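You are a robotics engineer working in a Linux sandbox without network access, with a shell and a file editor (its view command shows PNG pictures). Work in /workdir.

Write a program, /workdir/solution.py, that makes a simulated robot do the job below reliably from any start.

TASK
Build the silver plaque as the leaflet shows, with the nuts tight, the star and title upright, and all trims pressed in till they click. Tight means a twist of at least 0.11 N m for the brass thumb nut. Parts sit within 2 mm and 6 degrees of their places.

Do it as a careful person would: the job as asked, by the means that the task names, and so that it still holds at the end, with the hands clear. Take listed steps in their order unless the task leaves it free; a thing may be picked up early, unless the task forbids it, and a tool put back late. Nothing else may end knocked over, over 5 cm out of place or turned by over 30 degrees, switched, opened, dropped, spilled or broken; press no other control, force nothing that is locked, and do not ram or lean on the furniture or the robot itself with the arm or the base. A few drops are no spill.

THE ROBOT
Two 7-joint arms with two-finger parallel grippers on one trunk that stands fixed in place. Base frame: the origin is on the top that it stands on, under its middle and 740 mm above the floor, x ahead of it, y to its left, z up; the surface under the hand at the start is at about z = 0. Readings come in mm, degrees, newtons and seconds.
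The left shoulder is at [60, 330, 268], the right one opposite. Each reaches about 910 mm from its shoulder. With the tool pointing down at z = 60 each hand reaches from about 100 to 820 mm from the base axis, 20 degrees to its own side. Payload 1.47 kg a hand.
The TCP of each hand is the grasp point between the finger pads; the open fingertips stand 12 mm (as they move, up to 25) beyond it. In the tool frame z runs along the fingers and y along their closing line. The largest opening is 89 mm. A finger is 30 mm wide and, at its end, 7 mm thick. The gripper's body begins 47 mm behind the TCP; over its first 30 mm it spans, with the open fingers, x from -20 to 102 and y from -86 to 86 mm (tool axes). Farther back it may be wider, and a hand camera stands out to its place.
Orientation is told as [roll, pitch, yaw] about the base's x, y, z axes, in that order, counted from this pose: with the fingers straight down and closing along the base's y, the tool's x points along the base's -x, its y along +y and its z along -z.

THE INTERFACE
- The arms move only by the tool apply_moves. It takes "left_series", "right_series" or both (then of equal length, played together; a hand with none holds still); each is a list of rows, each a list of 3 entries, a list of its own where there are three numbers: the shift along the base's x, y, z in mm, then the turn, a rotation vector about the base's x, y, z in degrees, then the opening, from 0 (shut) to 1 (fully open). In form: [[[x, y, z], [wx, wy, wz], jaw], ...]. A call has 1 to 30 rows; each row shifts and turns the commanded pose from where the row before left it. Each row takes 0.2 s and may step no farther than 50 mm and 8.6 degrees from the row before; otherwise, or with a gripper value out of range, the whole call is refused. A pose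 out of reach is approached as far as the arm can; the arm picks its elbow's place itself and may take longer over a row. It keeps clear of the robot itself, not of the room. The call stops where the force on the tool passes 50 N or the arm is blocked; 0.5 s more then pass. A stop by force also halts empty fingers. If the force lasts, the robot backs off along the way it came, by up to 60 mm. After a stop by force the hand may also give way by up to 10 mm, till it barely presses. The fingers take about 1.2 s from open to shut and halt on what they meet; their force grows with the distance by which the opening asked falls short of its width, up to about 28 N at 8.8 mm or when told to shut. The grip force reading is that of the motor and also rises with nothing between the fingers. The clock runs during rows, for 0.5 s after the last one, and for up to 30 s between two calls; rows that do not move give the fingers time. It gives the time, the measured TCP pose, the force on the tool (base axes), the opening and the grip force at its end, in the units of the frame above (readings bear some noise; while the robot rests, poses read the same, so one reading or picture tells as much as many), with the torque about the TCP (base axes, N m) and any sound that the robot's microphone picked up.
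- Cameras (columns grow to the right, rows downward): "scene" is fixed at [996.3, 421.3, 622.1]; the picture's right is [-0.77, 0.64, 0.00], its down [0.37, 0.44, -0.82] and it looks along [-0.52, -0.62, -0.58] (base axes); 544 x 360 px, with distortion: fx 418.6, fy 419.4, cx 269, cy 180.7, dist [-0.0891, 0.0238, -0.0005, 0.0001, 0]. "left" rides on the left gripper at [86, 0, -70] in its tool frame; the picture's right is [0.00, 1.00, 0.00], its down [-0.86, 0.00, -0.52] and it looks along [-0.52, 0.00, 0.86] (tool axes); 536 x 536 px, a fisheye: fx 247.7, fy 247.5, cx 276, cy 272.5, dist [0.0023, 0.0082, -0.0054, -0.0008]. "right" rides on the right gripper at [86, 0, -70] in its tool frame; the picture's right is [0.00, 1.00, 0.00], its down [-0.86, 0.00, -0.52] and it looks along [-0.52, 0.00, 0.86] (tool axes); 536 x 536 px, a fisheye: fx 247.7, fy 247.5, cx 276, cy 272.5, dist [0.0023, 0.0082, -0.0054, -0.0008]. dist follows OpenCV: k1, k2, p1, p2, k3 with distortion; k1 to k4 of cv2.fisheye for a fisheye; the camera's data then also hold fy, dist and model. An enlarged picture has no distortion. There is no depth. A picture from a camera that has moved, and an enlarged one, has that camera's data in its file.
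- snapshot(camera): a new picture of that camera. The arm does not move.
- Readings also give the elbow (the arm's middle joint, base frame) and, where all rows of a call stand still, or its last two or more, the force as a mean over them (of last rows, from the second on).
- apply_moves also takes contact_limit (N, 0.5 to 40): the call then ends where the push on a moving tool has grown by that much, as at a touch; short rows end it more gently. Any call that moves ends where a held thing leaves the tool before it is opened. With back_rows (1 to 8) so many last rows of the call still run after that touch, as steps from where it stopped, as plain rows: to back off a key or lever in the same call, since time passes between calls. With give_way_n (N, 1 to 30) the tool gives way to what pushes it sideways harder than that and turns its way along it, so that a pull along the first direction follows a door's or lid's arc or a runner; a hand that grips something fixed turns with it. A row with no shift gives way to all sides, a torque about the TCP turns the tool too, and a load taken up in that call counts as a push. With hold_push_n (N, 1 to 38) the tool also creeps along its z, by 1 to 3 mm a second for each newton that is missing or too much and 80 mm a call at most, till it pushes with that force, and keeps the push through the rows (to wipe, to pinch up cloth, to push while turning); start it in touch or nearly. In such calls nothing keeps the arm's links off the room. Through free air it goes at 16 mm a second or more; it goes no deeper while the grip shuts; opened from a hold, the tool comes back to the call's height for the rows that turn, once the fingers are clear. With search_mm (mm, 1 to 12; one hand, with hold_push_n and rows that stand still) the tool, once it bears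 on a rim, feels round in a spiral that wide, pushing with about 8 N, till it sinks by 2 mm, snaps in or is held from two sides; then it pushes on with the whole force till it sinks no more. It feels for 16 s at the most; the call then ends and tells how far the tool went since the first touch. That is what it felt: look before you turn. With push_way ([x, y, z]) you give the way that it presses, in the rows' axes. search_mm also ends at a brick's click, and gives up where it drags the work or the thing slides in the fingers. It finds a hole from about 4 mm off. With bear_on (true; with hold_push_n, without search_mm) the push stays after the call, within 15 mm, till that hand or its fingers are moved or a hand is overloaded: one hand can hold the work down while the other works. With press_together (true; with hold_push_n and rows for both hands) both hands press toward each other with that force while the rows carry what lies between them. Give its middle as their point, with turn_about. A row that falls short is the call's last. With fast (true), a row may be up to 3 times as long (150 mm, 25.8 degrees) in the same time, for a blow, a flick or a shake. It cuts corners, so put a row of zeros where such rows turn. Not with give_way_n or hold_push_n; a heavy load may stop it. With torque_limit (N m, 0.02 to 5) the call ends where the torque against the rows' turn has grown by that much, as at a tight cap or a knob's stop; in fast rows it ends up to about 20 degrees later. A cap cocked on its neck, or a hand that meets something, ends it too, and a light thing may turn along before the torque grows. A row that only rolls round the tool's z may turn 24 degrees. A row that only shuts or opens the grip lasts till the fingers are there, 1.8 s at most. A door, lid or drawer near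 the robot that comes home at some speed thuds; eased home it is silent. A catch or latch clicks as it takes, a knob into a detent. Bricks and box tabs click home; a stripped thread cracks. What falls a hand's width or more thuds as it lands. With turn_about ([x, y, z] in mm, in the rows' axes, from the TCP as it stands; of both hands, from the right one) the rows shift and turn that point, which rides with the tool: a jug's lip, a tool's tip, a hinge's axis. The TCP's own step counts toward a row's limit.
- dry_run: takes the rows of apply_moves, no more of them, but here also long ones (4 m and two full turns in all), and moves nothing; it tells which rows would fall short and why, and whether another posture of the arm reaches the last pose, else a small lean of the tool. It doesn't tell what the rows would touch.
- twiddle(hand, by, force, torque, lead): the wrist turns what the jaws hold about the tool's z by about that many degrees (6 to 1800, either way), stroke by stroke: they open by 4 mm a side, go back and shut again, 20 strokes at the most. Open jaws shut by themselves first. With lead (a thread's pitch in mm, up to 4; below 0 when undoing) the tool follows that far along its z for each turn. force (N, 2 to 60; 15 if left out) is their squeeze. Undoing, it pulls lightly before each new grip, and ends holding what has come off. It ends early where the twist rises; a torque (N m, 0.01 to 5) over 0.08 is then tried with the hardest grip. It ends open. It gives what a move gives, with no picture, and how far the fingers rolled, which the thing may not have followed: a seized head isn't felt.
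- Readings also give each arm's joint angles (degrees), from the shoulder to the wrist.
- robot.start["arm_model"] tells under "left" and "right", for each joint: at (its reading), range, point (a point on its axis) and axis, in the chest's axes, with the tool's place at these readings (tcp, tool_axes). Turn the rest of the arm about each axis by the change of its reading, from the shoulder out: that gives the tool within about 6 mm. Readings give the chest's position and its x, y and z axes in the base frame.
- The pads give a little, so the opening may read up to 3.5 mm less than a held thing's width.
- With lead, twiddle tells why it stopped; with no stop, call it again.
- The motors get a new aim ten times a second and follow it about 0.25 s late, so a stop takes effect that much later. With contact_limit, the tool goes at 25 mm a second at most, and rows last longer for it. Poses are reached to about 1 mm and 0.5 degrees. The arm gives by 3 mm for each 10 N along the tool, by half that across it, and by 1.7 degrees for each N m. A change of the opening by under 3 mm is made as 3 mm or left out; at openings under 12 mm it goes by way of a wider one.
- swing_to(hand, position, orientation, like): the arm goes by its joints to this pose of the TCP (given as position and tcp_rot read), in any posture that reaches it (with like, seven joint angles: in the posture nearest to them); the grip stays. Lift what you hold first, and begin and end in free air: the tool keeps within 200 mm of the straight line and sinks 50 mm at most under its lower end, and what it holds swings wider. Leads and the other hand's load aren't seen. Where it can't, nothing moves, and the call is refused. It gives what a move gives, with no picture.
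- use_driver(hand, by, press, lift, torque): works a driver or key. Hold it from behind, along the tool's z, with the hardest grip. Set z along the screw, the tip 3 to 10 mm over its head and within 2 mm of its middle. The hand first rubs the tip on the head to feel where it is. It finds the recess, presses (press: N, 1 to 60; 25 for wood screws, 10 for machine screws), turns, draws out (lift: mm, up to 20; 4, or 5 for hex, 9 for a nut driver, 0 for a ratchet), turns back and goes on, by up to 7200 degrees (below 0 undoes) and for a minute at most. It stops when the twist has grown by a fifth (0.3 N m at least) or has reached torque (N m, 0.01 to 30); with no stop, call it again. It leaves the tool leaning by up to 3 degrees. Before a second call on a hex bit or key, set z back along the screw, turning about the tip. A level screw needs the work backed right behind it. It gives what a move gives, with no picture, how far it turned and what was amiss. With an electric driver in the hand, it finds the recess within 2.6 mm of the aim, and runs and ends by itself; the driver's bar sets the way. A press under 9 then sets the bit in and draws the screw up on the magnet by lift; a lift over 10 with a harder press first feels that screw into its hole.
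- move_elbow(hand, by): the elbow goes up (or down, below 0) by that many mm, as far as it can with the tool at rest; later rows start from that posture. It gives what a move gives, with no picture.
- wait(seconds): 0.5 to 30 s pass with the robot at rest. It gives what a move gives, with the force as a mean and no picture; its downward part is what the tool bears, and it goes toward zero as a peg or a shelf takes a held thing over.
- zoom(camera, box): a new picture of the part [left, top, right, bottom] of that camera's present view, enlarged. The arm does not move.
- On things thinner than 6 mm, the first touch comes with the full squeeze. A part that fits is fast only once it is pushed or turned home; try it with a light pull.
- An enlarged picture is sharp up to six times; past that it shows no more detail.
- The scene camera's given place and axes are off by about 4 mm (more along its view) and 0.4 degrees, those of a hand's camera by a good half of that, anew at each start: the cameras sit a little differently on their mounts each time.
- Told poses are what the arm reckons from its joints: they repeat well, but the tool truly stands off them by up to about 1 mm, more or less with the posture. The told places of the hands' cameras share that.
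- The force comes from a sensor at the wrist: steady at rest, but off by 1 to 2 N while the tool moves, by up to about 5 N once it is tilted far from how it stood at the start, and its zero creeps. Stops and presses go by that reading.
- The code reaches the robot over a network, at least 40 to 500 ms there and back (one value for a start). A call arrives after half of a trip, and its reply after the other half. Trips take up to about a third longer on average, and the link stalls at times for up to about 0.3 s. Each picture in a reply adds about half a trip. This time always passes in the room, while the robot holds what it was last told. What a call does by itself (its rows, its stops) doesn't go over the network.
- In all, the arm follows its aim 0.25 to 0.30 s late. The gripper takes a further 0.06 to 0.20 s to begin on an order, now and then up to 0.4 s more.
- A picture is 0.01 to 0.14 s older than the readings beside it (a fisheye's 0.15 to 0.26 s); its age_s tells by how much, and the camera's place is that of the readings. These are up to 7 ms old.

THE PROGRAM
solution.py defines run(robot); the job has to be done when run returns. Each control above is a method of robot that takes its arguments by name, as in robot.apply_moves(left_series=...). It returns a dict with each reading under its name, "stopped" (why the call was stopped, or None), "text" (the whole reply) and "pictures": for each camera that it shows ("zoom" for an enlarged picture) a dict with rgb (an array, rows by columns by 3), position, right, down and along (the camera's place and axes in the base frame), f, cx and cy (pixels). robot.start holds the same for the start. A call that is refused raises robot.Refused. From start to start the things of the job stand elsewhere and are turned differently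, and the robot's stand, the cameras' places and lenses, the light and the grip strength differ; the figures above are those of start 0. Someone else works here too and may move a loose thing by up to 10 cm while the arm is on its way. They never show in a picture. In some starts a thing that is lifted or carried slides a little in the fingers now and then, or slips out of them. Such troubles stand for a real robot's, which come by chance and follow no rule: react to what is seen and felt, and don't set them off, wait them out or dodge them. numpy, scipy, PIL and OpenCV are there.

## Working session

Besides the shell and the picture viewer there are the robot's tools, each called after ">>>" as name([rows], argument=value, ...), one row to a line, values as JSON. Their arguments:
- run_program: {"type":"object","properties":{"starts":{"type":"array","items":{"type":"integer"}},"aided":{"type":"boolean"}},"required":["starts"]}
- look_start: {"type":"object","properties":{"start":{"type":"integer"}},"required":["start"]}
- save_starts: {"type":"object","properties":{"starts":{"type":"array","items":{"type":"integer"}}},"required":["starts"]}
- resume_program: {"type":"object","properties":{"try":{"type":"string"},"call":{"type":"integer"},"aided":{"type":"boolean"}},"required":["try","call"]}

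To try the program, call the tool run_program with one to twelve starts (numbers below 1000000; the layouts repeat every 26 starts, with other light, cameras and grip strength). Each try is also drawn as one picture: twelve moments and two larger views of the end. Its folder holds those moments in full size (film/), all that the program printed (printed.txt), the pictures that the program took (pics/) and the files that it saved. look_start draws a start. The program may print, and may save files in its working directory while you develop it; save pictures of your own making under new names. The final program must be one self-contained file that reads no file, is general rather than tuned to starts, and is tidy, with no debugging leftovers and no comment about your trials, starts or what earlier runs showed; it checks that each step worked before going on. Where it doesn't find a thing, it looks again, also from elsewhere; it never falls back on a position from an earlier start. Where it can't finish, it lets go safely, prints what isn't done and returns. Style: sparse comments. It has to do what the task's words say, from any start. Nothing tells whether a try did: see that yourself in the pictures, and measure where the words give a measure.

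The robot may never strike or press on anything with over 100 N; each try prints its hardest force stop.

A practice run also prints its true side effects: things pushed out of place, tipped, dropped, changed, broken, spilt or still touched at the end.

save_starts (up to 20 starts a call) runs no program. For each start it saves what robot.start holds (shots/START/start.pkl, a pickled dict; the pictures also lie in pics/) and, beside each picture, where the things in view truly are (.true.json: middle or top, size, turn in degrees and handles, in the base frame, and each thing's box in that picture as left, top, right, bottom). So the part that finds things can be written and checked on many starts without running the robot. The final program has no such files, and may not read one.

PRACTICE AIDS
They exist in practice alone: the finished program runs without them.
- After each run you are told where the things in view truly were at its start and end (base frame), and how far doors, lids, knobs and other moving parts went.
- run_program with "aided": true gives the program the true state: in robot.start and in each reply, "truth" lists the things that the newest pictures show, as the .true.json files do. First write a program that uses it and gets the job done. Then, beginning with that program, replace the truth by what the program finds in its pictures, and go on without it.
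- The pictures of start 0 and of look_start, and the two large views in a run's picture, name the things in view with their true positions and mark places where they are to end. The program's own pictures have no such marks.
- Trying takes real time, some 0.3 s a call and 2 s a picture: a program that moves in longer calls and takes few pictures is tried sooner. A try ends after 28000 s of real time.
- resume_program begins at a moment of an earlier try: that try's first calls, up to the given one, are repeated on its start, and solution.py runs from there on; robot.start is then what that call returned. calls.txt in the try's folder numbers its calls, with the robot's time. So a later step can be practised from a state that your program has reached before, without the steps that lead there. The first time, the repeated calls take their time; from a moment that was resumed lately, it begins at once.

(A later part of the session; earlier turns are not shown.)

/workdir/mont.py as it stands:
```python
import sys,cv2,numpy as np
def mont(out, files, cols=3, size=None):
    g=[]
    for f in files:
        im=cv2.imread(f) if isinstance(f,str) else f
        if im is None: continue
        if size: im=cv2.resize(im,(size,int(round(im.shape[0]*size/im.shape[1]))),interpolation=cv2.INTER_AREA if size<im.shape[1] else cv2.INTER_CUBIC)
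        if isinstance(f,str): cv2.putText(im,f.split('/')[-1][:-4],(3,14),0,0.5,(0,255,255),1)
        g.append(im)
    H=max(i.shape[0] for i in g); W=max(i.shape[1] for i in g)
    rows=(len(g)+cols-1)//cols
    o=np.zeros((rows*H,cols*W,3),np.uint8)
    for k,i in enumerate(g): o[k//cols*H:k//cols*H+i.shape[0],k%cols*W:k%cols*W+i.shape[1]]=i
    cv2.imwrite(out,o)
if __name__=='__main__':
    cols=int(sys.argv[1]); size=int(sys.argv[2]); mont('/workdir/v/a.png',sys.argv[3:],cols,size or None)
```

>>> run_program(starts=[100,101,102,103,104,105,106,107,108,109,110,111])

```text
start 100: the program ran to its end; ended at 2168 s after 1075 calls; force stops 0; side effects: none; picture: runs/038_start100/film.png
truly, at the start (base frame, mm): plaque back middle [425.0, -34.0, 31.0], turned 83.0 degrees; brown window card middle [391.0, -305.0, 17.0], turned 90.0 degrees; black window card middle [549.0, -419.0, 17.0], turned 90.0 degrees; blue window card middle [391.0, -191.0, 17.0], turned 90.0 degrees; red window card middle [549.0, -305.0, 17.0], turned 90.0 degrees; silver window card middle [391.0, -419.0, 17.0], turned 90.0 degrees; mirror tile middle [549.0, -191.0, 16.0], turned 90.0 degrees; black collar middle [582.0, 48.0, 4.0], turned -141.0 degrees; black collar middle [428.0, 114.0, 10.0], turned 96.0 degrees; black collar middle [386.0, 276.0, 10.0], turned -95.0 degrees; black collar middle [361.0, 237.0, 10.0], turned -92.0 degrees; brass thumb nut middle [548.0, 120.0, 14.0], turned -60.0 degrees; brass thumb nut middle [512.0, 106.0, 14.0], turned 27.0 degrees; brass thumb nut middle [343.0, 121.0, 8.0], turned -92.0 degrees; brass thumb nut middle [416.0, 215.0, 14.0], turned 95.0 degrees; blue gem stud middle [526.0, 67.0, 8.0], turned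 -152.0 degrees
truly, at the end (base frame, mm): plaque back middle [426.0, -35.0, 31.0], turned 82.0 degrees; brown window card middle [426.0, -35.0, 23.0], turned 82.0 degrees; black window card middle [426.0, -35.0, 28.0], turned 82.0 degrees; blue window card middle [426.0, -36.0, 33.0], turned 82.0 degrees; red window card middle [426.0, -35.0, 38.0], turned 82.0 degrees; silver window card middle [426.0, -36.0, 43.0], turned 82.0 degrees; mirror tile middle [406.0, -32.0, 22.0], turned 82.0 degrees; black collar middle [487.0, -9.0, 50.0], turned -170.0 degrees; black collar middle [478.0, -77.0, 50.0], turned 5.0 degrees; black collar middle [374.0, 7.0, 50.0], turned -155.0 degrees; black collar middle [365.0, -62.0, 50.0], turned -137.0 degrees; brass thumb nut middle [374.0, 7.0, 62.0], turned 2.0 degrees; brass thumb nut middle [365.0, -62.0, 62.0], turned 83.0 degrees; brass thumb nut middle [487.0, -8.0, 62.0], turned -67.0 degrees; brass thumb nut middle [477.0, -78.0, 62.0], turned 172.0 degrees; blue gem stud middle [447.0, -61.0, 49.0], turned 122.0 degrees
nut: dropped on purpose
nut: dropped on purpose
nut: dropped on purpose
red gem: dropped on purpose
blue gem: dropped on purpose
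blue gem: dropped on purpose
star: dropped on purpose

start 101: the program ran to its end; ended at 2800 s after 1366 calls; force stops 0; side effects: none; picture: runs/038_start101/film.png
truly, at the start (base frame, mm): plaque back middle [462.0, 16.0, 31.0], turned 92.0 degrees; brown window card middle [391.0, -255.0, 17.0], turned 90.0 degrees; black window card middle [549.0, -369.0, 17.0], turned 90.0 degrees; blue window card middle [391.0, -141.0, 17.0], turned 90.0 degrees; red window card middle [549.0, -255.0, 17.0], turned 90.0 degrees; silver window card middle [391.0, -369.0, 17.0], turned 90.0 degrees; mirror tile middle [549.0, -141.0, 16.0], turned 90.0 degrees; black collar middle [513.0, 156.0, 10.0], turned 15.0 degrees; black collar middle [545.0, 156.0, 10.0], turned 83.0 degrees; black collar middle [505.0, 389.0, 4.0], turned 41.0 degrees; black collar middle [510.0, 331.0, 10.0], turned -104.0 degrees; brass thumb nut middle [492.0, 110.0, 8.0], turned 132.0 degrees; brass thumb nut middle [414.0, 111.0, 9.0], turned -174.0 degrees; brass thumb nut middle [536.0, 240.0, 14.0], turned -42.0 degrees; brass thumb nut middle [489.0, 288.0, 14.0], turned 2.0 degrees; blue gem stud middle [358.0, 160.0, 14.0], turned 93.0 degrees
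truly, at the end (base frame, mm): plaque back middle [464.0, 17.0, 31.0], turned 92.0 degrees; black window card middle [464.0, 18.0, 28.0], turned 92.0 degrees; blue window card middle [464.0, 17.0, 33.0], turned 92.0 degrees; red window card middle [464.0, 17.0, 38.0], turned 92.0 degrees; silver window card middle [465.0, 18.0, 43.0], turned 92.0 degrees; mirror tile middle [445.0, 17.0, 22.0], turned 92.0 degrees; black collar middle [522.0, -15.0, 50.0], turned -112.0 degrees; black collar middle [406.0, 50.0, 50.0], turned 67.0 degrees; black collar middle [520.0, 54.0, 50.0], turned 26.0 degrees; black collar middle [409.0, -20.0, 50.0], turned -160.0 degrees; brass thumb nut middle [520.0, 55.0, 62.0], turned 133.0 degrees; brass thumb nut middle [406.0, 50.0, 62.0], turned -151.0 degrees; brass thumb nut middle [409.0, -20.0, 62.0], turned 3.0 degrees; brass thumb nut middle [523.0, -15.0, 62.0], turned -125.0 degrees; blue gem stud middle [489.0, -4.0, 49.0], turned 17.0 degrees; red gem stud middle [489.0, 18.0, 49.0], turned -145.0 degrees
silver card: the silver card has slipped out
collar: dropped on purpose
collar: dropped on purpose
collar: dropped on purpose
collar: dropped on purpose
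nut: dropped on purpose
nut: dropped on purpose
nut: dropped on purpose
title: dropped on purpose
blue gem: dropped on purpose
star: dropped on purpose
star: dropped on purpose

start 102: the program ran to its end; ended at 2434 s after 1186 calls; force stops 0; side effects: none; picture: runs/038_start102/film.png
truly, at the start (base frame, mm): plaque back middle [397.0, -70.0, 31.0], turned 99.0 degrees; brown window card middle [391.0, -355.0, 17.0], turned 90.0 degrees; black window card middle [549.0, -469.0, 17.0], turned 90.0 degrees; blue window card middle [391.0, -241.0, 17.0], turned 90.0 degrees; red window card middle [549.0, -355.0, 17.0], turned 90.0 degrees; silver window card middle [391.0, -469.0, 17.0], turned 90.0 degrees; mirror tile middle [549.0, -241.0, 16.0], turned 90.0 degrees; black collar middle [523.0, 15.0, 4.0], turned -134.0 degrees; black collar middle [500.0, 59.0, 10.0], turned 0.0 degrees; black collar middle [617.0, 223.0, 4.0], turned -116.0 degrees; black collar middle [531.0, 145.0, 10.0], turned -178.0 degrees; brass thumb nut middle [375.0, 71.0, 14.0], turned -26.0 degrees; brass thumb nut middle [534.0, 78.0, 14.0], turned 67.0 degrees; brass thumb nut middle [594.0, 93.0, 14.0], turned 156.0 degrees; brass thumb nut middle [479.0, 137.0, 14.0], turned 117.0 degrees; blue gem stud middle [424.0, 29.0, 14.0], turned 20.0 degrees
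truly, at the end (base frame, mm): plaque back middle [398.0, -70.0, 31.0], turned 99.0 degrees; brown window card middle [398.0, -69.0, 23.0], turned 98.0 degrees; black window card middle [398.0, -70.0, 28.0], turned 98.0 degrees; blue window card middle [398.0, -69.0, 33.0], turned 98.0 degrees; red window card middle [398.0, -70.0, 38.0], turned 98.0 degrees; silver window card middle [398.0, -70.0, 43.0], turned 99.0 degrees; mirror tile middle [379.0, -72.0, 22.0], turned 99.0 degrees; black collar middle [460.0, -96.0, 50.0], turned 171.0 degrees; black collar middle [337.0, -44.0, 50.0], turned -21.0 degrees; black collar middle [449.0, -27.0, 50.0], turned -163.0 degrees; black collar middle [347.0, -113.0, 50.0], turned 134.0 degrees; brass thumb nut middle [347.0, -113.0, 62.0], turned 36.0 degrees; brass thumb nut middle [449.0, -27.0, 62.0], turned 157.0 degrees; brass thumb nut middle [460.0, -96.0, 62.0], turned 70.0 degrees; brass thumb nut middle [336.0, -44.0, 62.0], turned 125.0 degrees; blue gem stud middle [419.0, -45.0, 49.0], turned -165.0 degrees
collar: dropped on purpose
collar: dropped on purpose
collar: dropped on purpose
nut: dropped on purpose
nut: dropped on purpose
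title: dropped on purpose
red gem: dropped on purpose
blue gem: dropped on purpose
blue gem: dropped on purpose
star: dropped on purpose

start 103: the program ran to its end; ended at 4270 s after 2255 calls; force stops 0; side effects: none; picture: runs/038_start103/film.png
truly, at the start (base frame, mm): plaque back middle [458.0, 61.0, 31.0], turned 96.0 degrees; brown window card middle [391.0, -205.0, 17.0], turned 90.0 degrees; black window card middle [549.0, -319.0, 17.0], turned 90.0 degrees; blue window card middle [391.0, -91.0, 17.0], turned 90.0 degrees; red window card middle [549.0, -205.0, 17.0], turned 90.0 degrees; silver window card middle [391.0, -319.0, 17.0], turned 90.0 degrees; mirror tile middle [549.0, -91.0, 16.0], turned 90.0 degrees; black collar middle [578.0, 133.0, 4.0], turned -174.0 degrees; black collar middle [562.0, 206.0, 10.0], turned 124.0 degrees; black collar middle [410.0, 367.0, 10.0], turned 5.0 degrees; black collar middle [351.0, 268.0, 8.0], turned -143.0 degrees; brass thumb nut middle [494.0, 241.0, 14.0], turned 75.0 degrees; brass thumb nut middle [471.0, 162.0, 8.0], turned -138.0 degrees; brass thumb nut middle [503.0, 365.0, 14.0], turned 126.0 degrees; brass thumb nut middle [378.0, 318.0, 14.0], turned -119.0 degrees; blue gem stud middle [413.0, 196.0, 14.0], turned 95.0 degrees
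truly, at the end (base frame, mm): plaque back middle [457.0, 59.0, 31.0], turned 96.0 degrees; brown window card middle [457.0, 60.0, 23.0], turned 96.0 degrees; black window card middle [457.0, 60.0, 28.0], turned 96.0 degrees; blue window card middle [457.0, 59.0, 33.0], turned 96.0 degrees; red window card middle [457.0, 59.0, 38.0], turned 96.0 degrees; silver window card middle [457.0, 59.0, 43.0], turned 96.0 degrees; mirror tile middle [438.0, 58.0, 22.0], turned 97.0 degrees; black collar middle [404.0, 18.0, 50.0], turned 143.0 degrees; black collar middle [510.0, 100.0, 50.0], turned 80.0 degrees; black collar middle [397.0, 88.0, 50.0], turned -60.0 degrees; black collar middle [517.0, 30.0, 50.0], turned -109.0 degrees; brass thumb nut middle [422.0, 146.0, 9.0], turned -5.0 degrees; brass thumb nut middle [411.0, 165.0, 9.0], turned -55.0 degrees; brass thumb nut middle [396.0, 88.0, 62.0], turned 171.0 degrees; brass thumb nut middle [404.0, 18.0, 62.0], turned -64.0 degrees; blue gem stud middle [479.0, 83.0, 49.0], turned 14.0 degrees
collar: dropped on purpose
collar: dropped on purpose
nut: dropped on purpose
nut: dropped on purpose
nut: the nut lies where it cannot be gripped
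nut: the nut lies where it cannot be gripped
nut: the nut lies where it cannot be gripped
nut: the nut lies where it cannot be gripped
nut: the nut lies where it cannot be gripped
nut: the nut lies where it cannot be gripped
FAILED nut
title: dropped on purpose
red gem: dropped on purpose
blue gem: dropped on purpose
blue gem: dropped on purpose
star: dropped on purpose
star: the fingers missed the star
star: the fingers missed the star
star: dropped on purpose

start 104: the program ran to its end; ended at 3226 s after 1486 calls; force stops 1, the hardest at 50 N; side effects: none; picture: runs/038_start104/film.png
truly, at the start (base frame, mm): plaque back middle [438.0, -149.0, 31.0], turned 88.0 degrees; brown window card middle [391.0, -405.0, 17.0], turned 90.0 degrees; black window card middle [549.0, -519.0, 17.0], turned 90.0 degrees; blue window card middle [391.0, -291.0, 17.0], turned 90.0 degrees; red window card middle [549.0, -405.0, 17.0], turned 90.0 degrees; silver window card middle [391.0, -519.0, 17.0], turned 90.0 degrees; mirror tile middle [549.0, -291.0, 16.0], turned 90.0 degrees; black collar middle [488.0, -2.0, 10.0], turned 175.0 degrees; black collar middle [552.0, -35.0, 4.0], turned -121.0 degrees; black collar middle [618.0, 116.0, 10.0], turned 28.0 degrees; black collar middle [555.0, 106.0, 10.0], turned 173.0 degrees; brass thumb nut middle [412.0, 47.0, 14.0], turned 167.0 degrees; brass thumb nut middle [525.0, 17.0, 14.0], turned 28.0 degrees; brass thumb nut middle [415.0, 156.0, 14.0], turned 54.0 degrees; brass thumb nut middle [551.0, 161.0, 14.0], turned -129.0 degrees; blue gem stud middle [579.0, 8.0, 14.0], turned 60.0 degrees
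truly, at the end (base frame, mm): plaque back middle [436.0, -147.0, 31.0], turned 90.0 degrees; brown window card middle [437.0, -147.0, 23.0], turned 90.0 degrees; black window card middle [436.0, -147.0, 28.0], turned 90.0 degrees; blue window card middle [437.0, -147.0, 33.0], turned 90.0 degrees; red window card middle [436.0, -147.0, 38.0], turned 90.0 degrees; silver window card middle [436.0, -147.0, 43.0], turned 90.0 degrees; mirror tile middle [418.0, -147.0, 22.0], turned 90.0 degrees; black collar middle [493.0, -112.0, 50.0], turned 96.0 degrees; black collar middle [379.0, -112.0, 50.0], turned -124.0 degrees; black collar middle [493.0, -182.0, 50.0], turned 40.0 degrees; black collar middle [380.0, -182.0, 50.0], turned 113.0 degrees; brass thumb nut middle [379.0, -182.0, 62.0], turned -128.0 degrees; brass thumb nut middle [493.0, -112.0, 62.0], turned 173.0 degrees; brass thumb nut middle [379.0, -112.0, 62.0], turned 107.0 degrees; brass thumb nut middle [493.0, -182.0, 62.0], turned 131.0 degrees; blue gem stud middle [460.0, -169.0, 49.0], turned -18.0 degrees
silver card: the silver card has slipped out
collar: dropped on purpose
collar: dropped on purpose
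collar: dropped on purpose
collar: the fingers missed the collar
collar: the fingers missed the collar
collar: dropped on purpose
nut: the fingers missed the nut
nut: dropped on purpose
nut: dropped on purpose
nut: the nut has slipped out
title: dropped on purpose
title: dropped on purpose
red gem: dropped on purpose
blue gem: dropped on purpose
blue gem: dropped on purpose
star: dropped on purpose

start 105: the program ran to its end; ended at 5306 s after 2748 calls; force stops 0; side effects: none; picture: runs/038_start105/film.png
truly, at the start (base frame, mm): plaque back middle [414.0, -49.0, 31.0], turned -86.0 degrees; brown window card middle [391.0, -305.0, 17.0], turned 90.0 degrees; black window card middle [549.0, -419.0, 17.0], turned 90.0 degrees; blue window card middle [391.0, -191.0, 17.0], turned 90.0 degrees; red window card middle [549.0, -305.0, 17.0], turned 90.0 degrees; silver window card middle [391.0, -419.0, 17.0], turned 90.0 degrees; mirror tile middle [549.0, -191.0, 16.0], turned 90.0 degrees; black collar middle [358.0, 98.0, 10.0], turned 156.0 degrees; black collar middle [503.0, 160.0, 10.0], turned 47.0 degrees; black collar middle [381.0, 210.0, 10.0], turned 111.0 degrees; black collar middle [394.0, 347.0, 4.0], turned -154.0 degrees; brass thumb nut middle [497.0, 118.0, 14.0], turned -128.0 degrees; brass thumb nut middle [559.0, 81.0, 14.0], turned -90.0 degrees; brass thumb nut middle [616.0, 204.0, 8.0], turned -178.0 degrees; brass thumb nut middle [496.0, 197.0, 14.0], turned -37.0 degrees; blue gem stud middle [482.0, 67.0, 8.0], turned -127.0 degrees
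truly, at the end (base frame, mm): plaque back middle [414.0, -48.0, 31.0], turned -86.0 degrees; brown window card middle [414.0, -47.0, 23.0], turned -86.0 degrees; black window card middle [413.0, -48.0, 28.0], turned -86.0 degrees; blue window card middle [414.0, -48.0, 33.0], turned -86.0 degrees; red window card middle [414.0, -48.0, 38.0], turned -86.0 degrees; silver window card middle [413.0, -48.0, 43.0], turned -86.0 degrees; mirror tile middle [433.0, -47.0, 22.0], turned 94.0 degrees; black collar middle [310.0, 87.0, 7.0], turned 75.0 degrees; black collar middle [468.0, -8.0, 50.0], turned 3.0 degrees; black collar middle [360.0, -87.0, 50.0], turned 27.0 degrees; black collar middle [473.0, -78.0, 50.0], turned 125.0 degrees; brass thumb nut middle [497.0, 118.0, 14.0], turned -128.0 degrees; brass thumb nut middle [559.0, 81.0, 14.0], turned -90.0 degrees; brass thumb nut middle [616.0, 204.0, 8.0], turned -178.0 degrees; brass thumb nut middle [496.0, 197.0, 14.0], turned -37.0 degrees; blue gem stud middle [391.0, -71.0, 49.0], turned -18.0 degrees
black card: the black card has slipped out
black card: the black card has slipped out
collar: dropped on purpose
collar: dropped on purpose
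collar: the fingers missed the collar
collar: dropped on purpose
collar: the collar is no longer where it was
collar: the fingers missed the collar
collar: no collar is to be seen
collar: the collar is no longer where it was
collar: the collar is no longer where it was
collar: no collar is to be seen
FAILED collar
red gem: dropped on purpose
red gem: the red gem lies where it cannot be gripped
red gem: the red gem lies where it cannot be gripped
red gem: the red gem lies where it cannot be gripped
red gem: the red gem lies where it cannot be gripped
red gem: the red gem lies where it cannot be gripped
red gem: the red gem lies where it cannot be gripped
FAILED red gem
blue gem: dropped on purpose
blue gem: dropped on purpose
star: dropped on purpose

start 106: the program ran to its end; ended at 4074 s after 1998 calls; force stops 0; side effects: none; picture: runs/038_start106/film.png
truly, at the start (base frame, mm): plaque back middle [399.0, -43.0, 31.0], turned 83.0 degrees; brown window card middle [391.0, -305.0, 17.0], turned 90.0 degrees; black window card middle [549.0, -419.0, 17.0], turned 90.0 degrees; blue window card middle [391.0, -191.0, 17.0], turned 90.0 degrees; red window card middle [549.0, -305.0, 17.0], turned 90.0 degrees; silver window card middle [391.0, -419.0, 17.0], turned 90.0 degrees; mirror tile middle [549.0, -191.0, 16.0], turned 90.0 degrees; black collar middle [522.0, 111.0, 10.0], turned 1.0 degrees; black collar middle [561.0, 39.0, 4.0], turned -12.0 degrees; black collar middle [607.0, 72.0, 8.0], turned -146.0 degrees; black collar middle [532.0, 259.0, 10.0], turned -118.0 degrees; brass thumb nut middle [484.0, 158.0, 14.0], turned -108.0 degrees; brass thumb nut middle [434.0, 65.0, 8.0], turned 156.0 degrees; brass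 thumb nut middle [585.0, 170.0, 14.0], turned 152.0 degrees; brass thumb nut middle [344.0, 280.0, 8.0], turned -131.0 degrees; blue gem stud middle [491.0, 92.0, 14.0], turned 119.0 degrees
truly, at the end (base frame, mm): plaque back middle [399.0, -41.0, 31.0], turned 83.0 degrees; brown window card middle [399.0, -41.0, 23.0], turned 83.0 degrees; black window card middle [399.0, -41.0, 28.0], turned 83.0 degrees; blue window card middle [399.0, -41.0, 33.0], turned 82.0 degrees; red window card middle [399.0, -41.0, 38.0], turned 82.0 degrees; silver window card middle [399.0, -41.0, 43.0], turned 82.0 degrees; mirror tile middle [379.0, -39.0, 22.0], turned 83.0 degrees; black collar middle [460.0, -13.0, 50.0], turned -80.0 degrees; black collar middle [338.0, -69.0, 50.0], turned -45.0 degrees; black collar middle [450.0, -83.0, 50.0], turned -174.0 degrees; black collar middle [347.0, 1.0, 50.0], turned -131.0 degrees; brass thumb nut middle [460.0, -13.0, 62.0], turned -87.0 degrees; brass thumb nut middle [347.0, 1.0, 62.0], turned -157.0 degrees; brass thumb nut middle [338.0, -69.0, 62.0], turned -149.0 degrees; brass thumb nut middle [451.0, -83.0, 62.0], turned -110.0 degrees; blue gem stud middle [419.0, -66.0, 49.0], turned -138.0 degrees
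collar: dropped on purpose
collar: dropped on purpose
collar: dropped on purpose
nut: dropped on purpose
nut: dropped on purpose
nut: dropped on purpose
red gem: dropped on purpose
red gem: the red gem has slipped out
blue gem: dropped on purpose
blue gem: the fingers met something over the blue gem
blue gem: the fingers met something over the blue gem
blue gem: the fingers met something over the blue gem
blue gem: the fingers met something over the blue gem
blue gem: the fingers met something over the blue gem
blue gem: the fingers met something over the blue gem
blue gem: the fingers met something over the blue gem
FAILED blue gem
star: dropped on purpose
star: dropped on purpose
star: the star lies where it cannot be gripped
star: the star lies where it cannot be gripped
star: the star lies where it cannot be gripped
star: the star lies where it cannot be gripped
star: the star lies where it cannot be gripped
FAILED star

start 107: the program ran to its end; ended at 2737 s after 1319 calls; force stops 0; side effects: none; picture: runs/038_start107/film.png
truly, at the start (base frame, mm): plaque back middle [451.0, -31.0, 31.0], turned 87.0 degrees; brown window card middle [391.0, -305.0, 17.0], turned 90.0 degrees; black window card middle [549.0, -419.0, 17.0], turned 90.0 degrees; blue window card middle [391.0, -191.0, 17.0], turned 90.0 degrees; red window card middle [549.0, -305.0, 17.0], turned 90.0 degrees; silver window card middle [391.0, -419.0, 17.0], turned 90.0 degrees; mirror tile middle [549.0, -191.0, 16.0], turned 90.0 degrees; black collar middle [579.0, 54.0, 4.0], turned -135.0 degrees; black collar middle [389.0, 129.0, 10.0], turned 163.0 degrees; black collar middle [605.0, 301.0, 7.0], turned 3.0 degrees; black collar middle [496.0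, 227.0, 10.0], turned -36.0 degrees; brass thumb nut middle [563.0, 126.0, 14.0], turned 60.0 degrees; brass thumb nut middle [396.0, 88.0, 14.0], turned -161.0 degrees; brass thumb nut middle [342.0, 97.0, 8.0], turned 146.0 degrees; brass thumb nut middle [538.0, 237.0, 14.0], turned -127.0 degrees; blue gem stud middle [478.0, 102.0, 14.0], turned 102.0 degrees
truly, at the end (base frame, mm): plaque back middle [451.0, -28.0, 31.0], turned 87.0 degrees; brown window card middle [451.0, -28.0, 23.0], turned 87.0 degrees; black window card middle [451.0, -28.0, 28.0], turned 87.0 degrees; blue window card middle [451.0, -28.0, 33.0], turned 87.0 degrees; red window card middle [451.0, -28.0, 38.0], turned 87.0 degrees; silver window card middle [451.0, -29.0, 43.0], turned 87.0 degrees; mirror tile middle [432.0, -27.0, 22.0], turned 87.0 degrees; black collar middle [396.0, 10.0, 50.0], turned -137.0 degrees; black collar middle [510.0, 4.0, 50.0], turned 71.0 degrees; black collar middle [506.0, -66.0, 50.0], turned -43.0 degrees; black collar middle [393.0, -60.0, 50.0], turned -83.0 degrees; brass thumb nut middle [392.0, -61.0, 62.0], turned 123.0 degrees; brass thumb nut middle [396.0, 9.0, 62.0], turned -133.0 degrees; brass thumb nut middle [510.0, 4.0, 62.0], turned 173.0 degrees; brass thumb nut middle [506.0, -66.0, 62.0], turned 37.0 degrees; blue gem stud middle [476.0, -8.0, 49.0], turned -158.0 degrees
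collar: dropped on purpose
collar: the fingers missed the collar
collar: dropped on purpose
nut: dropped on purpose
nut: dropped on purpose
nut: dropped on purpose
title: dropped on purpose
title: dropped on purpose
red gem: dropped on purpose
blue gem: dropped on purpose
blue gem: dropped on purpose
star: dropped on purpose

start 108: the program ran to its end; ended at 3772 s after 1690 calls; force stops 0; side effects: none; picture: runs/038_start108/film.png
truly, at the start (base frame, mm): plaque back middle [415.0, 78.0, 31.0], turned 90.0 degrees; brown window card middle [411.0, -202.0, 17.0], turned 90.0 degrees; black window card middle [569.0, -316.0, 17.0], turned 90.0 degrees; blue window card middle [411.0, -88.0, 17.0], turned 90.0 degrees; red window card middle [569.0, -202.0, 17.0], turned 90.0 degrees; silver window card middle [411.0, -316.0, 17.0], turned 90.0 degrees; mirror tile middle [569.0, -88.0, 16.0], turned 90.0 degrees; black collar middle [458.0, 166.0, 4.0], turned 172.0 degrees; black collar middle [570.0, 257.0, 10.0], turned 90.0 degrees; black collar middle [613.0, 218.0, 4.0], turned -32.0 degrees; black collar middle [599.0, 373.0, 10.0], turned 45.0 degrees; brass thumb nut middle [365.0, 223.0, 14.0], turned -106.0 degrees; brass thumb nut middle [527.0, 248.0, 14.0], turned -175.0 degrees; brass thumb nut middle [411.0, 383.0, 14.0], turned -175.0 degrees; brass thumb nut middle [545.0, 371.0, 14.0], turned -171.0 degrees; blue gem stud middle [551.0, 145.0, 8.0], turned -98.0 degrees
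truly, at the end (base frame, mm): plaque back middle [410.0, 85.0, 31.0], turned 91.0 degrees; brown window card middle [410.0, 85.0, 23.0], turned 91.0 degrees; black window card middle [411.0, 85.0, 28.0], turned 91.0 degrees; blue window card middle [411.0, 85.0, 33.0], turned 91.0 degrees; red window card middle [410.0, 85.0, 38.0], turned 91.0 degrees; silver window card middle [410.0, 85.0, 43.0], turned 91.0 degrees; mirror tile middle [392.0, 84.0, 22.0], turned 91.0 degrees; black collar middle [467.0, 121.0, 50.0], turned 141.0 degrees; black collar middle [468.0, 51.0, 50.0], turned -157.0 degrees; black collar middle [353.0, 119.0, 50.0], turned 128.0 degrees; black collar middle [354.0, 49.0, 50.0], turned -22.0 degrees; brass thumb nut middle [467.0, 121.0, 62.0], turned -21.0 degrees; brass thumb nut middle [354.0, 49.0, 62.0], turned -127.0 degrees; brass thumb nut middle [353.0, 119.0, 62.0], turned -58.0 degrees; brass thumb nut middle [468.0, 51.0, 62.0], turned 20.0 degrees; blue gem stud middle [434.0, 107.0, 49.0], turned 21.0 degrees
collar: dropped on purpose
collar: dropped on purpose
collar: dropped on purpose
collar: dropped on purpose
nut: dropped on purpose
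nut: dropped on purpose
nut: dropped on purpose
red gem: dropped on purpose
red gem: the red gem lies where it cannot be gripped
red gem: the red gem lies where it cannot be gripped
red gem: the red gem lies where it cannot be gripped
blue gem: dropped on purpose
blue gem: dropped on purpose
star: dropped on purpose
star: dropped on purpose

start 109: the program ran to its end; ended at 2493 s after 1176 calls; force stops 0; side effects: none; picture: runs/038_start109/film.png
truly, at the start (base frame, mm): plaque back middle [405.0, -42.0, 31.0], turned 92.0 degrees; brown window card middle [391.0, -305.0, 17.0], turned 90.0 degrees; black window card middle [549.0, -419.0, 17.0], turned 90.0 degrees; blue window card middle [391.0, -191.0, 17.0], turned 90.0 degrees; red window card middle [549.0, -305.0, 17.0], turned 90.0 degrees; silver window card middle [391.0, -419.0, 17.0], turned 90.0 degrees; mirror tile middle [549.0, -191.0, 16.0], turned 90.0 degrees; black collar middle [391.0, 67.0, 4.0], turned 77.0 degrees; black collar middle [427.0, 69.0, 7.0], turned -132.0 degrees; black collar middle [345.0, 276.0, 7.0], turned -97.0 degrees; black collar middle [575.0, 286.0, 10.0], turned -166.0 degrees; brass thumb nut middle [569.0, 107.0, 14.0], turned 20.0 degrees; brass thumb nut middle [540.0, 54.0, 8.0], turned -160.0 degrees; brass thumb nut middle [345.0, 111.0, 11.0], turned -133.0 degrees; brass thumb nut middle [619.0, 210.0, 9.0], turned 79.0 degrees; blue gem stud middle [381.0, 116.0, 14.0], turned -178.0 degrees
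truly, at the end (base frame, mm): plaque back middle [404.0, -42.0, 31.0], turned 92.0 degrees; brown window card middle [404.0, -42.0, 23.0], turned 92.0 degrees; black window card middle [403.0, -42.0, 28.0], turned 92.0 degrees; blue window card middle [403.0, -42.0, 33.0], turned 92.0 degrees; red window card middle [404.0, -42.0, 38.0], turned 92.0 degrees; silver window card middle [404.0, -42.0, 43.0], turned 92.0 degrees; mirror tile middle [385.0, -43.0, 22.0], turned 93.0 degrees; black collar middle [462.0, -75.0, 50.0], turned 78.0 degrees; black collar middle [346.0, -9.0, 50.0], turned 161.0 degrees; black collar middle [348.0, -79.0, 50.0], turned 146.0 degrees; black collar middle [460.0, -5.0, 50.0], turned 67.0 degrees; brass thumb nut middle [462.0, -75.0, 62.0], turned 111.0 degrees; brass thumb nut middle [459.0, -5.0, 62.0], turned -48.0 degrees; brass thumb nut middle [348.0, -79.0, 62.0], turned -69.0 degrees; brass thumb nut middle [345.0, -9.0, 62.0], turned 15.0 degrees; blue gem stud middle [428.0, -63.0, 49.0], turned 106.0 degrees
collar: dropped on purpose
collar: dropped on purpose
collar: dropped on purpose
nut: dropped on purpose
nut: dropped on purpose
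nut: dropped on purpose
nut: dropped on purpose
red gem: dropped on purpose
blue gem: dropped on purpose
star: dropped on purpose

start 110: the program ran to its end; ended at 4957 s after 2566 calls; force stops 0; side effects: pq collar2 on the floor; picture: runs/038_start110/film.png
truly, at the start (base frame, mm): plaque back middle [412.0, -52.0, 31.0], turned 87.0 degrees; brown window card middle [391.0, -305.0, 17.0], turned 90.0 degrees; black window card middle [549.0, -419.0, 17.0], turned 90.0 degrees; blue window card middle [391.0, -191.0, 17.0], turned 90.0 degrees; red window card middle [549.0, -305.0, 17.0], turned 90.0 degrees; silver window card middle [391.0, -419.0, 17.0], turned 90.0 degrees; mirror tile middle [549.0, -191.0, 16.0], turned 90.0 degrees; black collar middle [579.0, 33.0, 4.0], turned 33.0 degrees; black collar middle [464.0, 68.0, 7.0], turned -176.0 degrees; black collar middle [522.0, 303.0, 4.0], turned -153.0 degrees; black collar middle [394.0, 272.0, 10.0], turned 150.0 degrees; brass thumb nut middle [400.0, 123.0, 14.0], turned 137.0 degrees; brass thumb nut middle [483.0, 125.0, 14.0], turned -57.0 degrees; brass thumb nut middle [597.0, 159.0, 14.0], turned 106.0 degrees; brass thumb nut middle [596.0, 275.0, 14.0], turned 34.0 degrees; blue gem stud middle [373.0, 77.0, 14.0], turned -71.0 degrees
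truly, at the end (base frame, mm): plaque back middle [413.0, -52.0, 31.0], turned 87.0 degrees; black window card middle [413.0, -52.0, 28.0], turned 87.0 degrees; blue window card middle [413.0, -52.0, 33.0], turned 87.0 degrees; red window card middle [413.0, -52.0, 38.0], turned 87.0 degrees; silver window card middle [413.0, -51.0, 43.0], turned 87.0 degrees; mirror tile middle [394.0, -51.0, 22.0], turned 87.0 degrees; black collar middle [472.0, -19.0, 50.0], turned 158.0 degrees; black collar middle [358.0, -14.0, 50.0], turned 153.0 degrees; black collar middle [876.0, -546.0, -736.0], turned -122.0 degrees; black collar middle [354.0, -84.0, 50.0], turned 88.0 degrees; brass thumb nut middle [400.0, 123.0, 14.0], turned 137.0 degrees; brass thumb nut middle [483.0, 125.0, 14.0], turned -57.0 degrees; brass thumb nut middle [597.0, 159.0, 14.0], turned 106.0 degrees; brass thumb nut middle [596.0, 275.0, 14.0], turned 34.0 degrees; blue gem stud middle [438.0, -31.0, 49.0], turned -51.0 degrees; red gem stud middle [437.0, -53.0, 49.0], turned -10.0 degrees
collar: dropped on purpose
collar: dropped on purpose
collar: no collar is to be seen
collar: the collar is no longer where it was
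collar: the collar is no longer where it was
collar: the collar is no longer where it was
collar: the collar is no longer where it was
collar: the collar is no longer where it was
collar: the collar is no longer where it was
FAILED collar
title: dropped on purpose
red gem: dropped on purpose
blue gem: dropped on purpose
blue gem: dropped on purpose
star: dropped on purpose
star: the star lies where it cannot be gripped
star: the star lies where it cannot be gripped
star: the star lies where it cannot be gripped
star: the star lies where it cannot be gripped
star: the star lies where it cannot be gripped
star: the star lies where it cannot be gripped
FAILED star

start 111: the program ran to its end; ended at 3529 s after 1828 calls; force stops 0; side effects: none; picture: runs/038_start111/film.png
truly, at the start (base frame, mm): plaque back middle [428.0, -33.0, 31.0], turned 87.0 degrees; brown window card middle [391.0, -305.0, 17.0], turned 90.0 degrees; black window card middle [549.0, -419.0, 17.0], turned 90.0 degrees; blue window card middle [391.0, -191.0, 17.0], turned 90.0 degrees; red window card middle [549.0, -305.0, 17.0], turned 90.0 degrees; silver window card middle [391.0, -419.0, 17.0], turned 90.0 degrees; mirror tile middle [549.0, -191.0, 16.0], turned 90.0 degrees; black collar middle [583.0, 106.0, 10.0], turned 91.0 degrees; black collar middle [583.0, 33.0, 4.0], turned -146.0 degrees; black collar middle [610.0, 197.0, 10.0], turned 111.0 degrees; black collar middle [414.0, 253.0, 10.0], turned 101.0 degrees; brass thumb nut middle [539.0, 130.0, 14.0], turned -17.0 degrees; brass thumb nut middle [536.0, 68.0, 11.0], turned 175.0 degrees; brass thumb nut middle [616.0, 147.0, 14.0], turned 171.0 degrees; brass thumb nut middle [615.0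, 276.0, 14.0], turned 44.0 degrees; blue gem stud middle [371.0, 59.0, 8.0], turned 5.0 degrees
truly, at the end (base frame, mm): plaque back middle [425.0, -34.0, 31.0], turned 85.0 degrees; black window card middle [426.0, -34.0, 28.0], turned 85.0 degrees; blue window card middle [426.0, -34.0, 33.0], turned 85.0 degrees; red window card middle [425.0, -34.0, 38.0], turned 86.0 degrees; silver window card middle [426.0, -34.0, 43.0], turned 86.0 degrees; mirror tile middle [407.0, -32.0, 22.0], turned 85.0 degrees; black collar middle [485.0, -3.0, 50.0], turned 139.0 degrees; black collar middle [366.0, -64.0, 50.0], turned -175.0 degrees; black collar middle [372.0, 5.0, 50.0], turned 79.0 degrees; black collar middle [479.0, -73.0, 50.0], turned -37.0 degrees; brass thumb nut middle [371.0, 6.0, 62.0], turned 42.0 degrees; brass thumb nut middle [480.0, -73.0, 62.0], turned 163.0 degrees; brass thumb nut middle [366.0, -64.0, 62.0], turned -131.0 degrees; brass thumb nut middle [485.0, -3.0, 62.0], turned -37.0 degrees; blue gem stud middle [448.0, -57.0, 49.0], turned 90.0 degrees; red gem stud middle [450.0, -35.0, 49.0], turned 175.0 degrees
collar: dropped on purpose
collar: dropped on purpose
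collar: dropped on purpose
collar: dropped on purpose
nut: dropped on purpose
nut: dropped on purpose
nut: the nut has slipped out
nut: dropped on purpose
title: dropped on purpose
title: no title is to be seen
title: no title is to be seen
title: no title is to be seen
title: no title is to be seen
title: no title is to be seen
title: no title is to be seen
FAILED title
red gem: dropped on purpose
blue gem: dropped on purpose
blue gem: the blue gem has slipped out
star: the fingers met something over the star
```

```bash
cd /workdir; for s in 103 105 106 110 111; do echo "== $s"; grep -c DROP runs/038_start$s/log.txt; done | paste - -; grep -c DROP runs/038_start*/log.txt | awk -F: '{s+=$2} END {print s}'; grep -n "DROP nut\|LOCATE nut\|FREE\|TROUBLE\|TAKE nut" runs/038_start103/log.txt | awk -F: '$1>1000' | head -40 | cut -c1-170
```

```text
== 103	10
== 105	7
== 106	10
== 110	7
== 111	10
117
1006:   LOCATE nut [419.61 137.05   8.55] tilt 88 yaw 85.5 q 0.88 from [420.37 145.15   8.64]
1011:   LOCATE nut [419.68 136.94   8.44] tilt 88 yaw 85.7 q 0.87 from [420.37 145.15   8.64]
1113:!!!! TROUBLE the nut lies where it cannot be gripped ['put_nut', 'start_nut', 'fetch']
1274:!!!! TROUBLE the nut lies where it cannot be gripped ['put_nut', 'start_nut', 'fetch']
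1434:!!!! TROUBLE the nut lies where it cannot be gripped ['put_nut', 'start_nut', 'fetch']
1596:!!!! TROUBLE the nut lies where it cannot be gripped ['put_nut', 'start_nut', 'fetch']
1761:!!!! TROUBLE the nut lies where it cannot be gripped ['put_nut', 'start_nut', 'fetch']
1923:!!!! TROUBLE the nut lies where it cannot be gripped ['put_nut', 'start_nut', 'fetch']
1956:!!!! TROUBLE dropped on purpose ['put_trim', 'bring2', 'bring', 'insert', 'go', 'play2']
2021:!!!! TROUBLE dropped on purpose ['put_trim', 'bring2', 'bring', 'see_plaque', 'fit_plaque', 'look_from', 'travel', 'go', 'play2']
2108:!!!! TROUBLE dropped on purpose ['put_trim', 'bring2', 'bring', 'see_plaque', 'fit_plaque', 'look_from', 'travel', 'go', 'play2']
2244:!!!! TROUBLE dropped on purpose ['put_trim', 'bring2', 'bring', 'see_plaque', 'fit_plaque', 'look_from', 'travel', 'go', 'play2']
2275:   FREE blue gem [434.9  161.75   7.49] tilt 90 yaw 165.9 in plaque [   9.84 -105.28    7.49]
2292:   FREED True cpu 6
2449:!!!! TROUBLE dropped on purpose ['put_trim', 'bring2', 'bring', 'travel', 'go', 'play2']
2503:!!!! TROUBLE the fingers missed the star ['put_trim', 'fetch', '<genexpr>', 'tidy', 'pick', '_take2', 'take', 'close_on']
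2567:!!!! TROUBLE the fingers missed the star ['put_trim', 'fetch', '<genexpr>', 'tidy', 'pick', '_take2', 'take', 'close_on']
2629:   FREE star [440.7   58.98  39.37] tilt 47 yaw 64.7 in plaque [14.7  -1.68 39.37]
2646:   FREED True cpu 14
2659:   FREE star [440.47  60.78  40.48] tilt 50 yaw 37.7 in plaque [14.73 -3.5  40.48]
2676:   FREED True cpu 14
2677:   FREE star [439.91  62.26  39.74] tilt 49 yaw 36.5 in plaque [15.13 -5.04 39.74]
2694:   FREED True cpu 12
2735:!!!! TROUBLE dropped on purpose ['put_trim', 'bring2', 'bring', 'see_plaque', 'fit_plaque', 'look_from', 'travel', 'go', 'play2']
```

```bash
cd /workdir && grep -n "force on the tool passed\|passed 50\|stopped.*50\|backed off" runs/038_start104/log.txt | head -5 | cut -c1-420; grep -n "stopped" runs/038_start104/log.txt | grep -v "feel<\|screw_down\|clinch\|press<" | head -5 | cut -c1-420
```

```text
843:#596 1282s l play2<grip<close_on 1 [463.4, -18.5, 39.9] [0.1, 0.3, 144.5] F [-0.2, 0.7, 2.9] Tz 0.03 gap 8.4 0.1 q [40, 27, 1, 114, 0, 39, 6] ['stops so far: 1, the hardest at 50 N', 'stopped in row 1 (left hand): the force on the tool passed its limit at 50 N (the readings are from after the stop); the commanded pose is now the measured one']
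386:#278 515s r settle<insert<bring 3 [477.1, -150.2, 87.0] [-0.4, -0.1, -91.8] F [0.0, 0.0, 0.4] Tz 0.0 gap 47.2 0.4 q [57, 12, -34, 130, 10, 41, -72] ['stopped in row 3 (right hand): the held thing left the tool; the commanded pose is now the measured one']
843:#596 1282s l play2<grip<close_on 1 [463.4, -18.5, 39.9] [0.1, 0.3, 144.5] F [-0.2, 0.7, 2.9] Tz 0.03 gap 8.4 0.1 q [40, 27, 1, 114, 0, 39, 6] ['stops so far: 1, the hardest at 50 N', 'stopped in row 1 (left hand): the force on the tool passed its limit at 50 N (the readings are from after the stop); the commanded pose is now the measured one']
997:#717 1524s l play2<go<travel 11 [552.8, 66.3, 117.7] [-0.1, -0.2, 125.5] F [-0.7, -0.3, 0.4] Tz 0.03 gap 10.4 0.1 q [42, 25, -16, 104, 8, 52, -32] ['stops so far: 1, the hardest at 50 N', 'stopped in row 5 (left hand): the held thing left the tool; the commanded pose is now the measured one']
1047:#753 1596s l play2<start_nut<put_nut 25 [379.7, -181.5, 88.7] [0.0, 0.0, 179.6] F [-1.0, -1.3, 0.5] Tz 0.03 gap 18.1 28.1 q [65, 34, -8, 93, 6, 53, 54] ['stops so far: 1, the hardest at 50 N', 'stopped in row 3 (left hand): the torque grew ']
1242:#911 2075s l play2<go<travel 5 [435.6, -60.5, 134.2] [0.3, -0.3, 90.1] F [-0.4, -0.1, 0.1] Tz 0.03 gap 10.8 0.1 q [42, 20, 5, 108, -2, 53, -42] ['stops so far: 1, the hardest at 50 N', 'stopped in row 5 (left hand): the held thing left the tool; the commanded pose is now the measured one']
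```

```bash
cd /workdir && sed -n 826,846p runs/038_start104/log.txt | cut -c1-200; echo; sed -n 975,1113p runs/038_start103/log.txt | grep -v "^#\|   fit" | cut -c1-130 | tr '\n' ';' | sed 's/   pic //g; s/_look_from//g' | cut -c1-2500
```

```text
   pic 187_look_from
#583 1257s l play2<go<travel 12 [456.0, -18.2, 111.8] [-0.1, 0.1, 160.2] F [-0.5, 0.0, 0.4] Tz 0.03 gap 35.6 0.1 q [18, 21, 26, 113, -12, 49, 30] 
   pic 188_look_from
#585 1259s l swivel<travel<look_from 0 [455.4, -17.6, 111.9] [-0.1, 0.0, 160.2] F [-0.4, 0.2, 0.2] Tz 0.02 gap 35.6 0.0 q [32, 19, 10, 113, -5, 48, 25] 
#586 1260s l swivel<travel<look_from 0 [455.9, -17.8, 112.3] [-0.1, 0.0, 160.3] F [-0.4, 0.0, 0.4] Tz 0.03 gap 35.6 0.0 q [44, 19, -3, 113, 1, 48, 21] 
#587 1263s l play2<go<travel 12 [455.5, -17.6, 111.8] [-0.2, 0.0, 69.8] F [-0.4, 0.2, 0.3] Tz 0.04 gap 35.6 0.0 q [31, 19, 11, 113, -5, 48, -65] 
   pic 189_look_from
   LOCATE collar [457.85 -17.64   8.93] tilt 56 yaw 72.5 q 0.52 from [455.99 -17.74  10.69]
#589 1267s l play2<go<travel 7 [456.0, -18.3, 111.6] [-0.1, 0.0, 115.0] F [-0.3, 0.0, 0.4] Tz 0.03 gap 35.6 0.1 q [36, 19, 5, 113, -2, 48, -22] 
   pic 190_look_from
#591 1271s l play2<go<travel 12 [456.5, -17.9, 111.8] [0.1, -0.1, -154.9] F [-0.8, -0.1, 0.2] Tz 0.03 gap 35.6 0.0 q [50, 19, -9, 113, 4, 48, 63] 
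   pic 191_look_from
   LOCATE collar [461.21 -17.09   7.95] tilt 47 yaw 144.3 q 0.52 from [455.99 -17.74  10.69]
#593 1277s l play2<go<travel 11 [461.8, -17.7, 81.6] [0.0, 0.0, 144.4] F [-0.6, 0.1, 0.3] Tz 0.03 gap 24.4 0.1 q [40, 22, 0, 113, 0, 44, 5] 
   TAKE collar [462.64 -18.12  37.18] yaw 144 held [-1.76  0.   29.22] open 24.6 score 0.3
#594 1278s l play2<go<close_on 4 [462.7, -18.2, 48.7] [0.0, 0.0, 144.4] F [-0.4, -0.2, 0.1] Tz 0.03 gap 24.4 0.1 q [40, 26, 1, 114, 0, 40, 6] 
#595 1280s l play2<feel<close_on 5 [462.6, -18.1, 37.0] [0.0, 0.0, 144.4] F [-0.4, -0.3, 0.1] Tz 0.04 gap 24.4 0.2 q [40, 28, 1, 114, 0, 39, 6] 
#596 1282s l play2<grip<close_on 1 [463.4, -18.5, 39.9] [0.1, 0.3, 144.5] F [-0.2, 0.7, 2.9] Tz 0.03 gap 8.4 0.1 q [40, 27, 1, 114, 0, 39, 6] ['stops so far: 1, the hardest at 50 N', 'stopped in row 1
!!!! TROUBLE the fingers missed the collar ['put_collar', 'fetch', '<genexpr>', 'tidy', 'pick', '_take2', 'take', 'close_on']
#597 1283s l play2<grip<release 1 [462.6, -19.1, 38.8] [0.0, 0.2, 144.5] F [-0.4, 0.2, 1.1] Tz 0.03 gap 13.2 0.2 q [40, 27, 1, 114, 0, 38, 6] ['stops so far: 1, the hardest at 50 N']
#598 1285s l play2<feel<rise 4 [462.8, -19.6, 52.8] [0.0, 0.3, 144.5] F [-0.3, -0.2, 0.2] Tz 0.03 gap 13.2 0.0 q [40, 26, 1, 114, 0, 40, 6] ['stops so far: 1, the hardest at 50 N']

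186;187;188;189;190;191;   LOCATE nut [419.75 137.18   8.4 ] tilt 88 yaw 85.5 q 0.87 from [420.8  143.69  10.  ];192;193;194;   LOCATE nut [403.73 159.98   8.51] tilt 88 yaw 36.1 q 0.88 from [410.05 164.79   8.56];195;196;   LOCATE nut [403.72 160.06   8.54] tilt 88 yaw 36.1 q 0.86 from [410.05 164.79   8.56];197;198;199;   LOCATE nut [419.61 137.05   8.55] tilt 88 yaw 85.5 q 0.88 from [420.37 145.15   8.64];200;201;   LOCATE nut [419.68 136.94   8.44] tilt 88 yaw 85.7 q 0.87 from [420.37 145.15   8.64];202_confirm;   TAKE blue gem [411.91 195.25  37.03] yaw 105 held [ 0.    0.   26.53] open 22.6 score 7.2;203;204;205;   LOCATE blue gem [398.56 198.28  10.82] tilt 0 yaw 0.0 q 0.83 from [399.05 198.27  16.  ];206_confirm;   TAKE blue gem [398.56 198.28  37.03] yaw 135 held [ 0.    0.   26.53] open 22.6 score 7.2;207;208;209;   LOCATE blue gem [398.65 198.    10.53] tilt 0 yaw 0.0 q 0.84 from [398.99 198.61  15.9 ];210_confirm;   TAKE blue gem [398.65 198.    37.03] yaw 135 held [ 0.    0.   26.53] open 22.6 score 7.2;211;212;213;   LOCATE blue gem [398.59 198.68  10.67] tilt 0 yaw 0.0 q 0.84 from [399.36 199.06  15.9 ];214_confirm;   TAKE blue gem [398.59 198.68  37.03] yaw 135 held [ 0.    0.   26.53] open 22.6 score 7.2;215;216;217;   LOCATE blue gem [398.64 198.15  10.99] tilt 0 yaw 0.0 q 0.82 from [398.79 198.73  15.8 ];218_confirm;   TAKE blue gem [398.64 198.15  37.03] yaw 135 held [ 0.    0.   26.53] open 22.6 score 7.2;219;220;221;   LOCATE blue gem [398.98 198.18  10.44] tilt 0 yaw 0.0 q 0.83 from [399.56 198.73  16.2 ];!!!! TROUBLE the nut lies where it cannot be gripped ['put_nut', 'start_nut', 'fetch'];
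```

```bash
cd /workdir && python3 mont.py 4 460 runs/038_start103/{191,193,199,206}_*.png runs/038_start104/{187,188,189,191}_*.png
```

```text
(no output)
```

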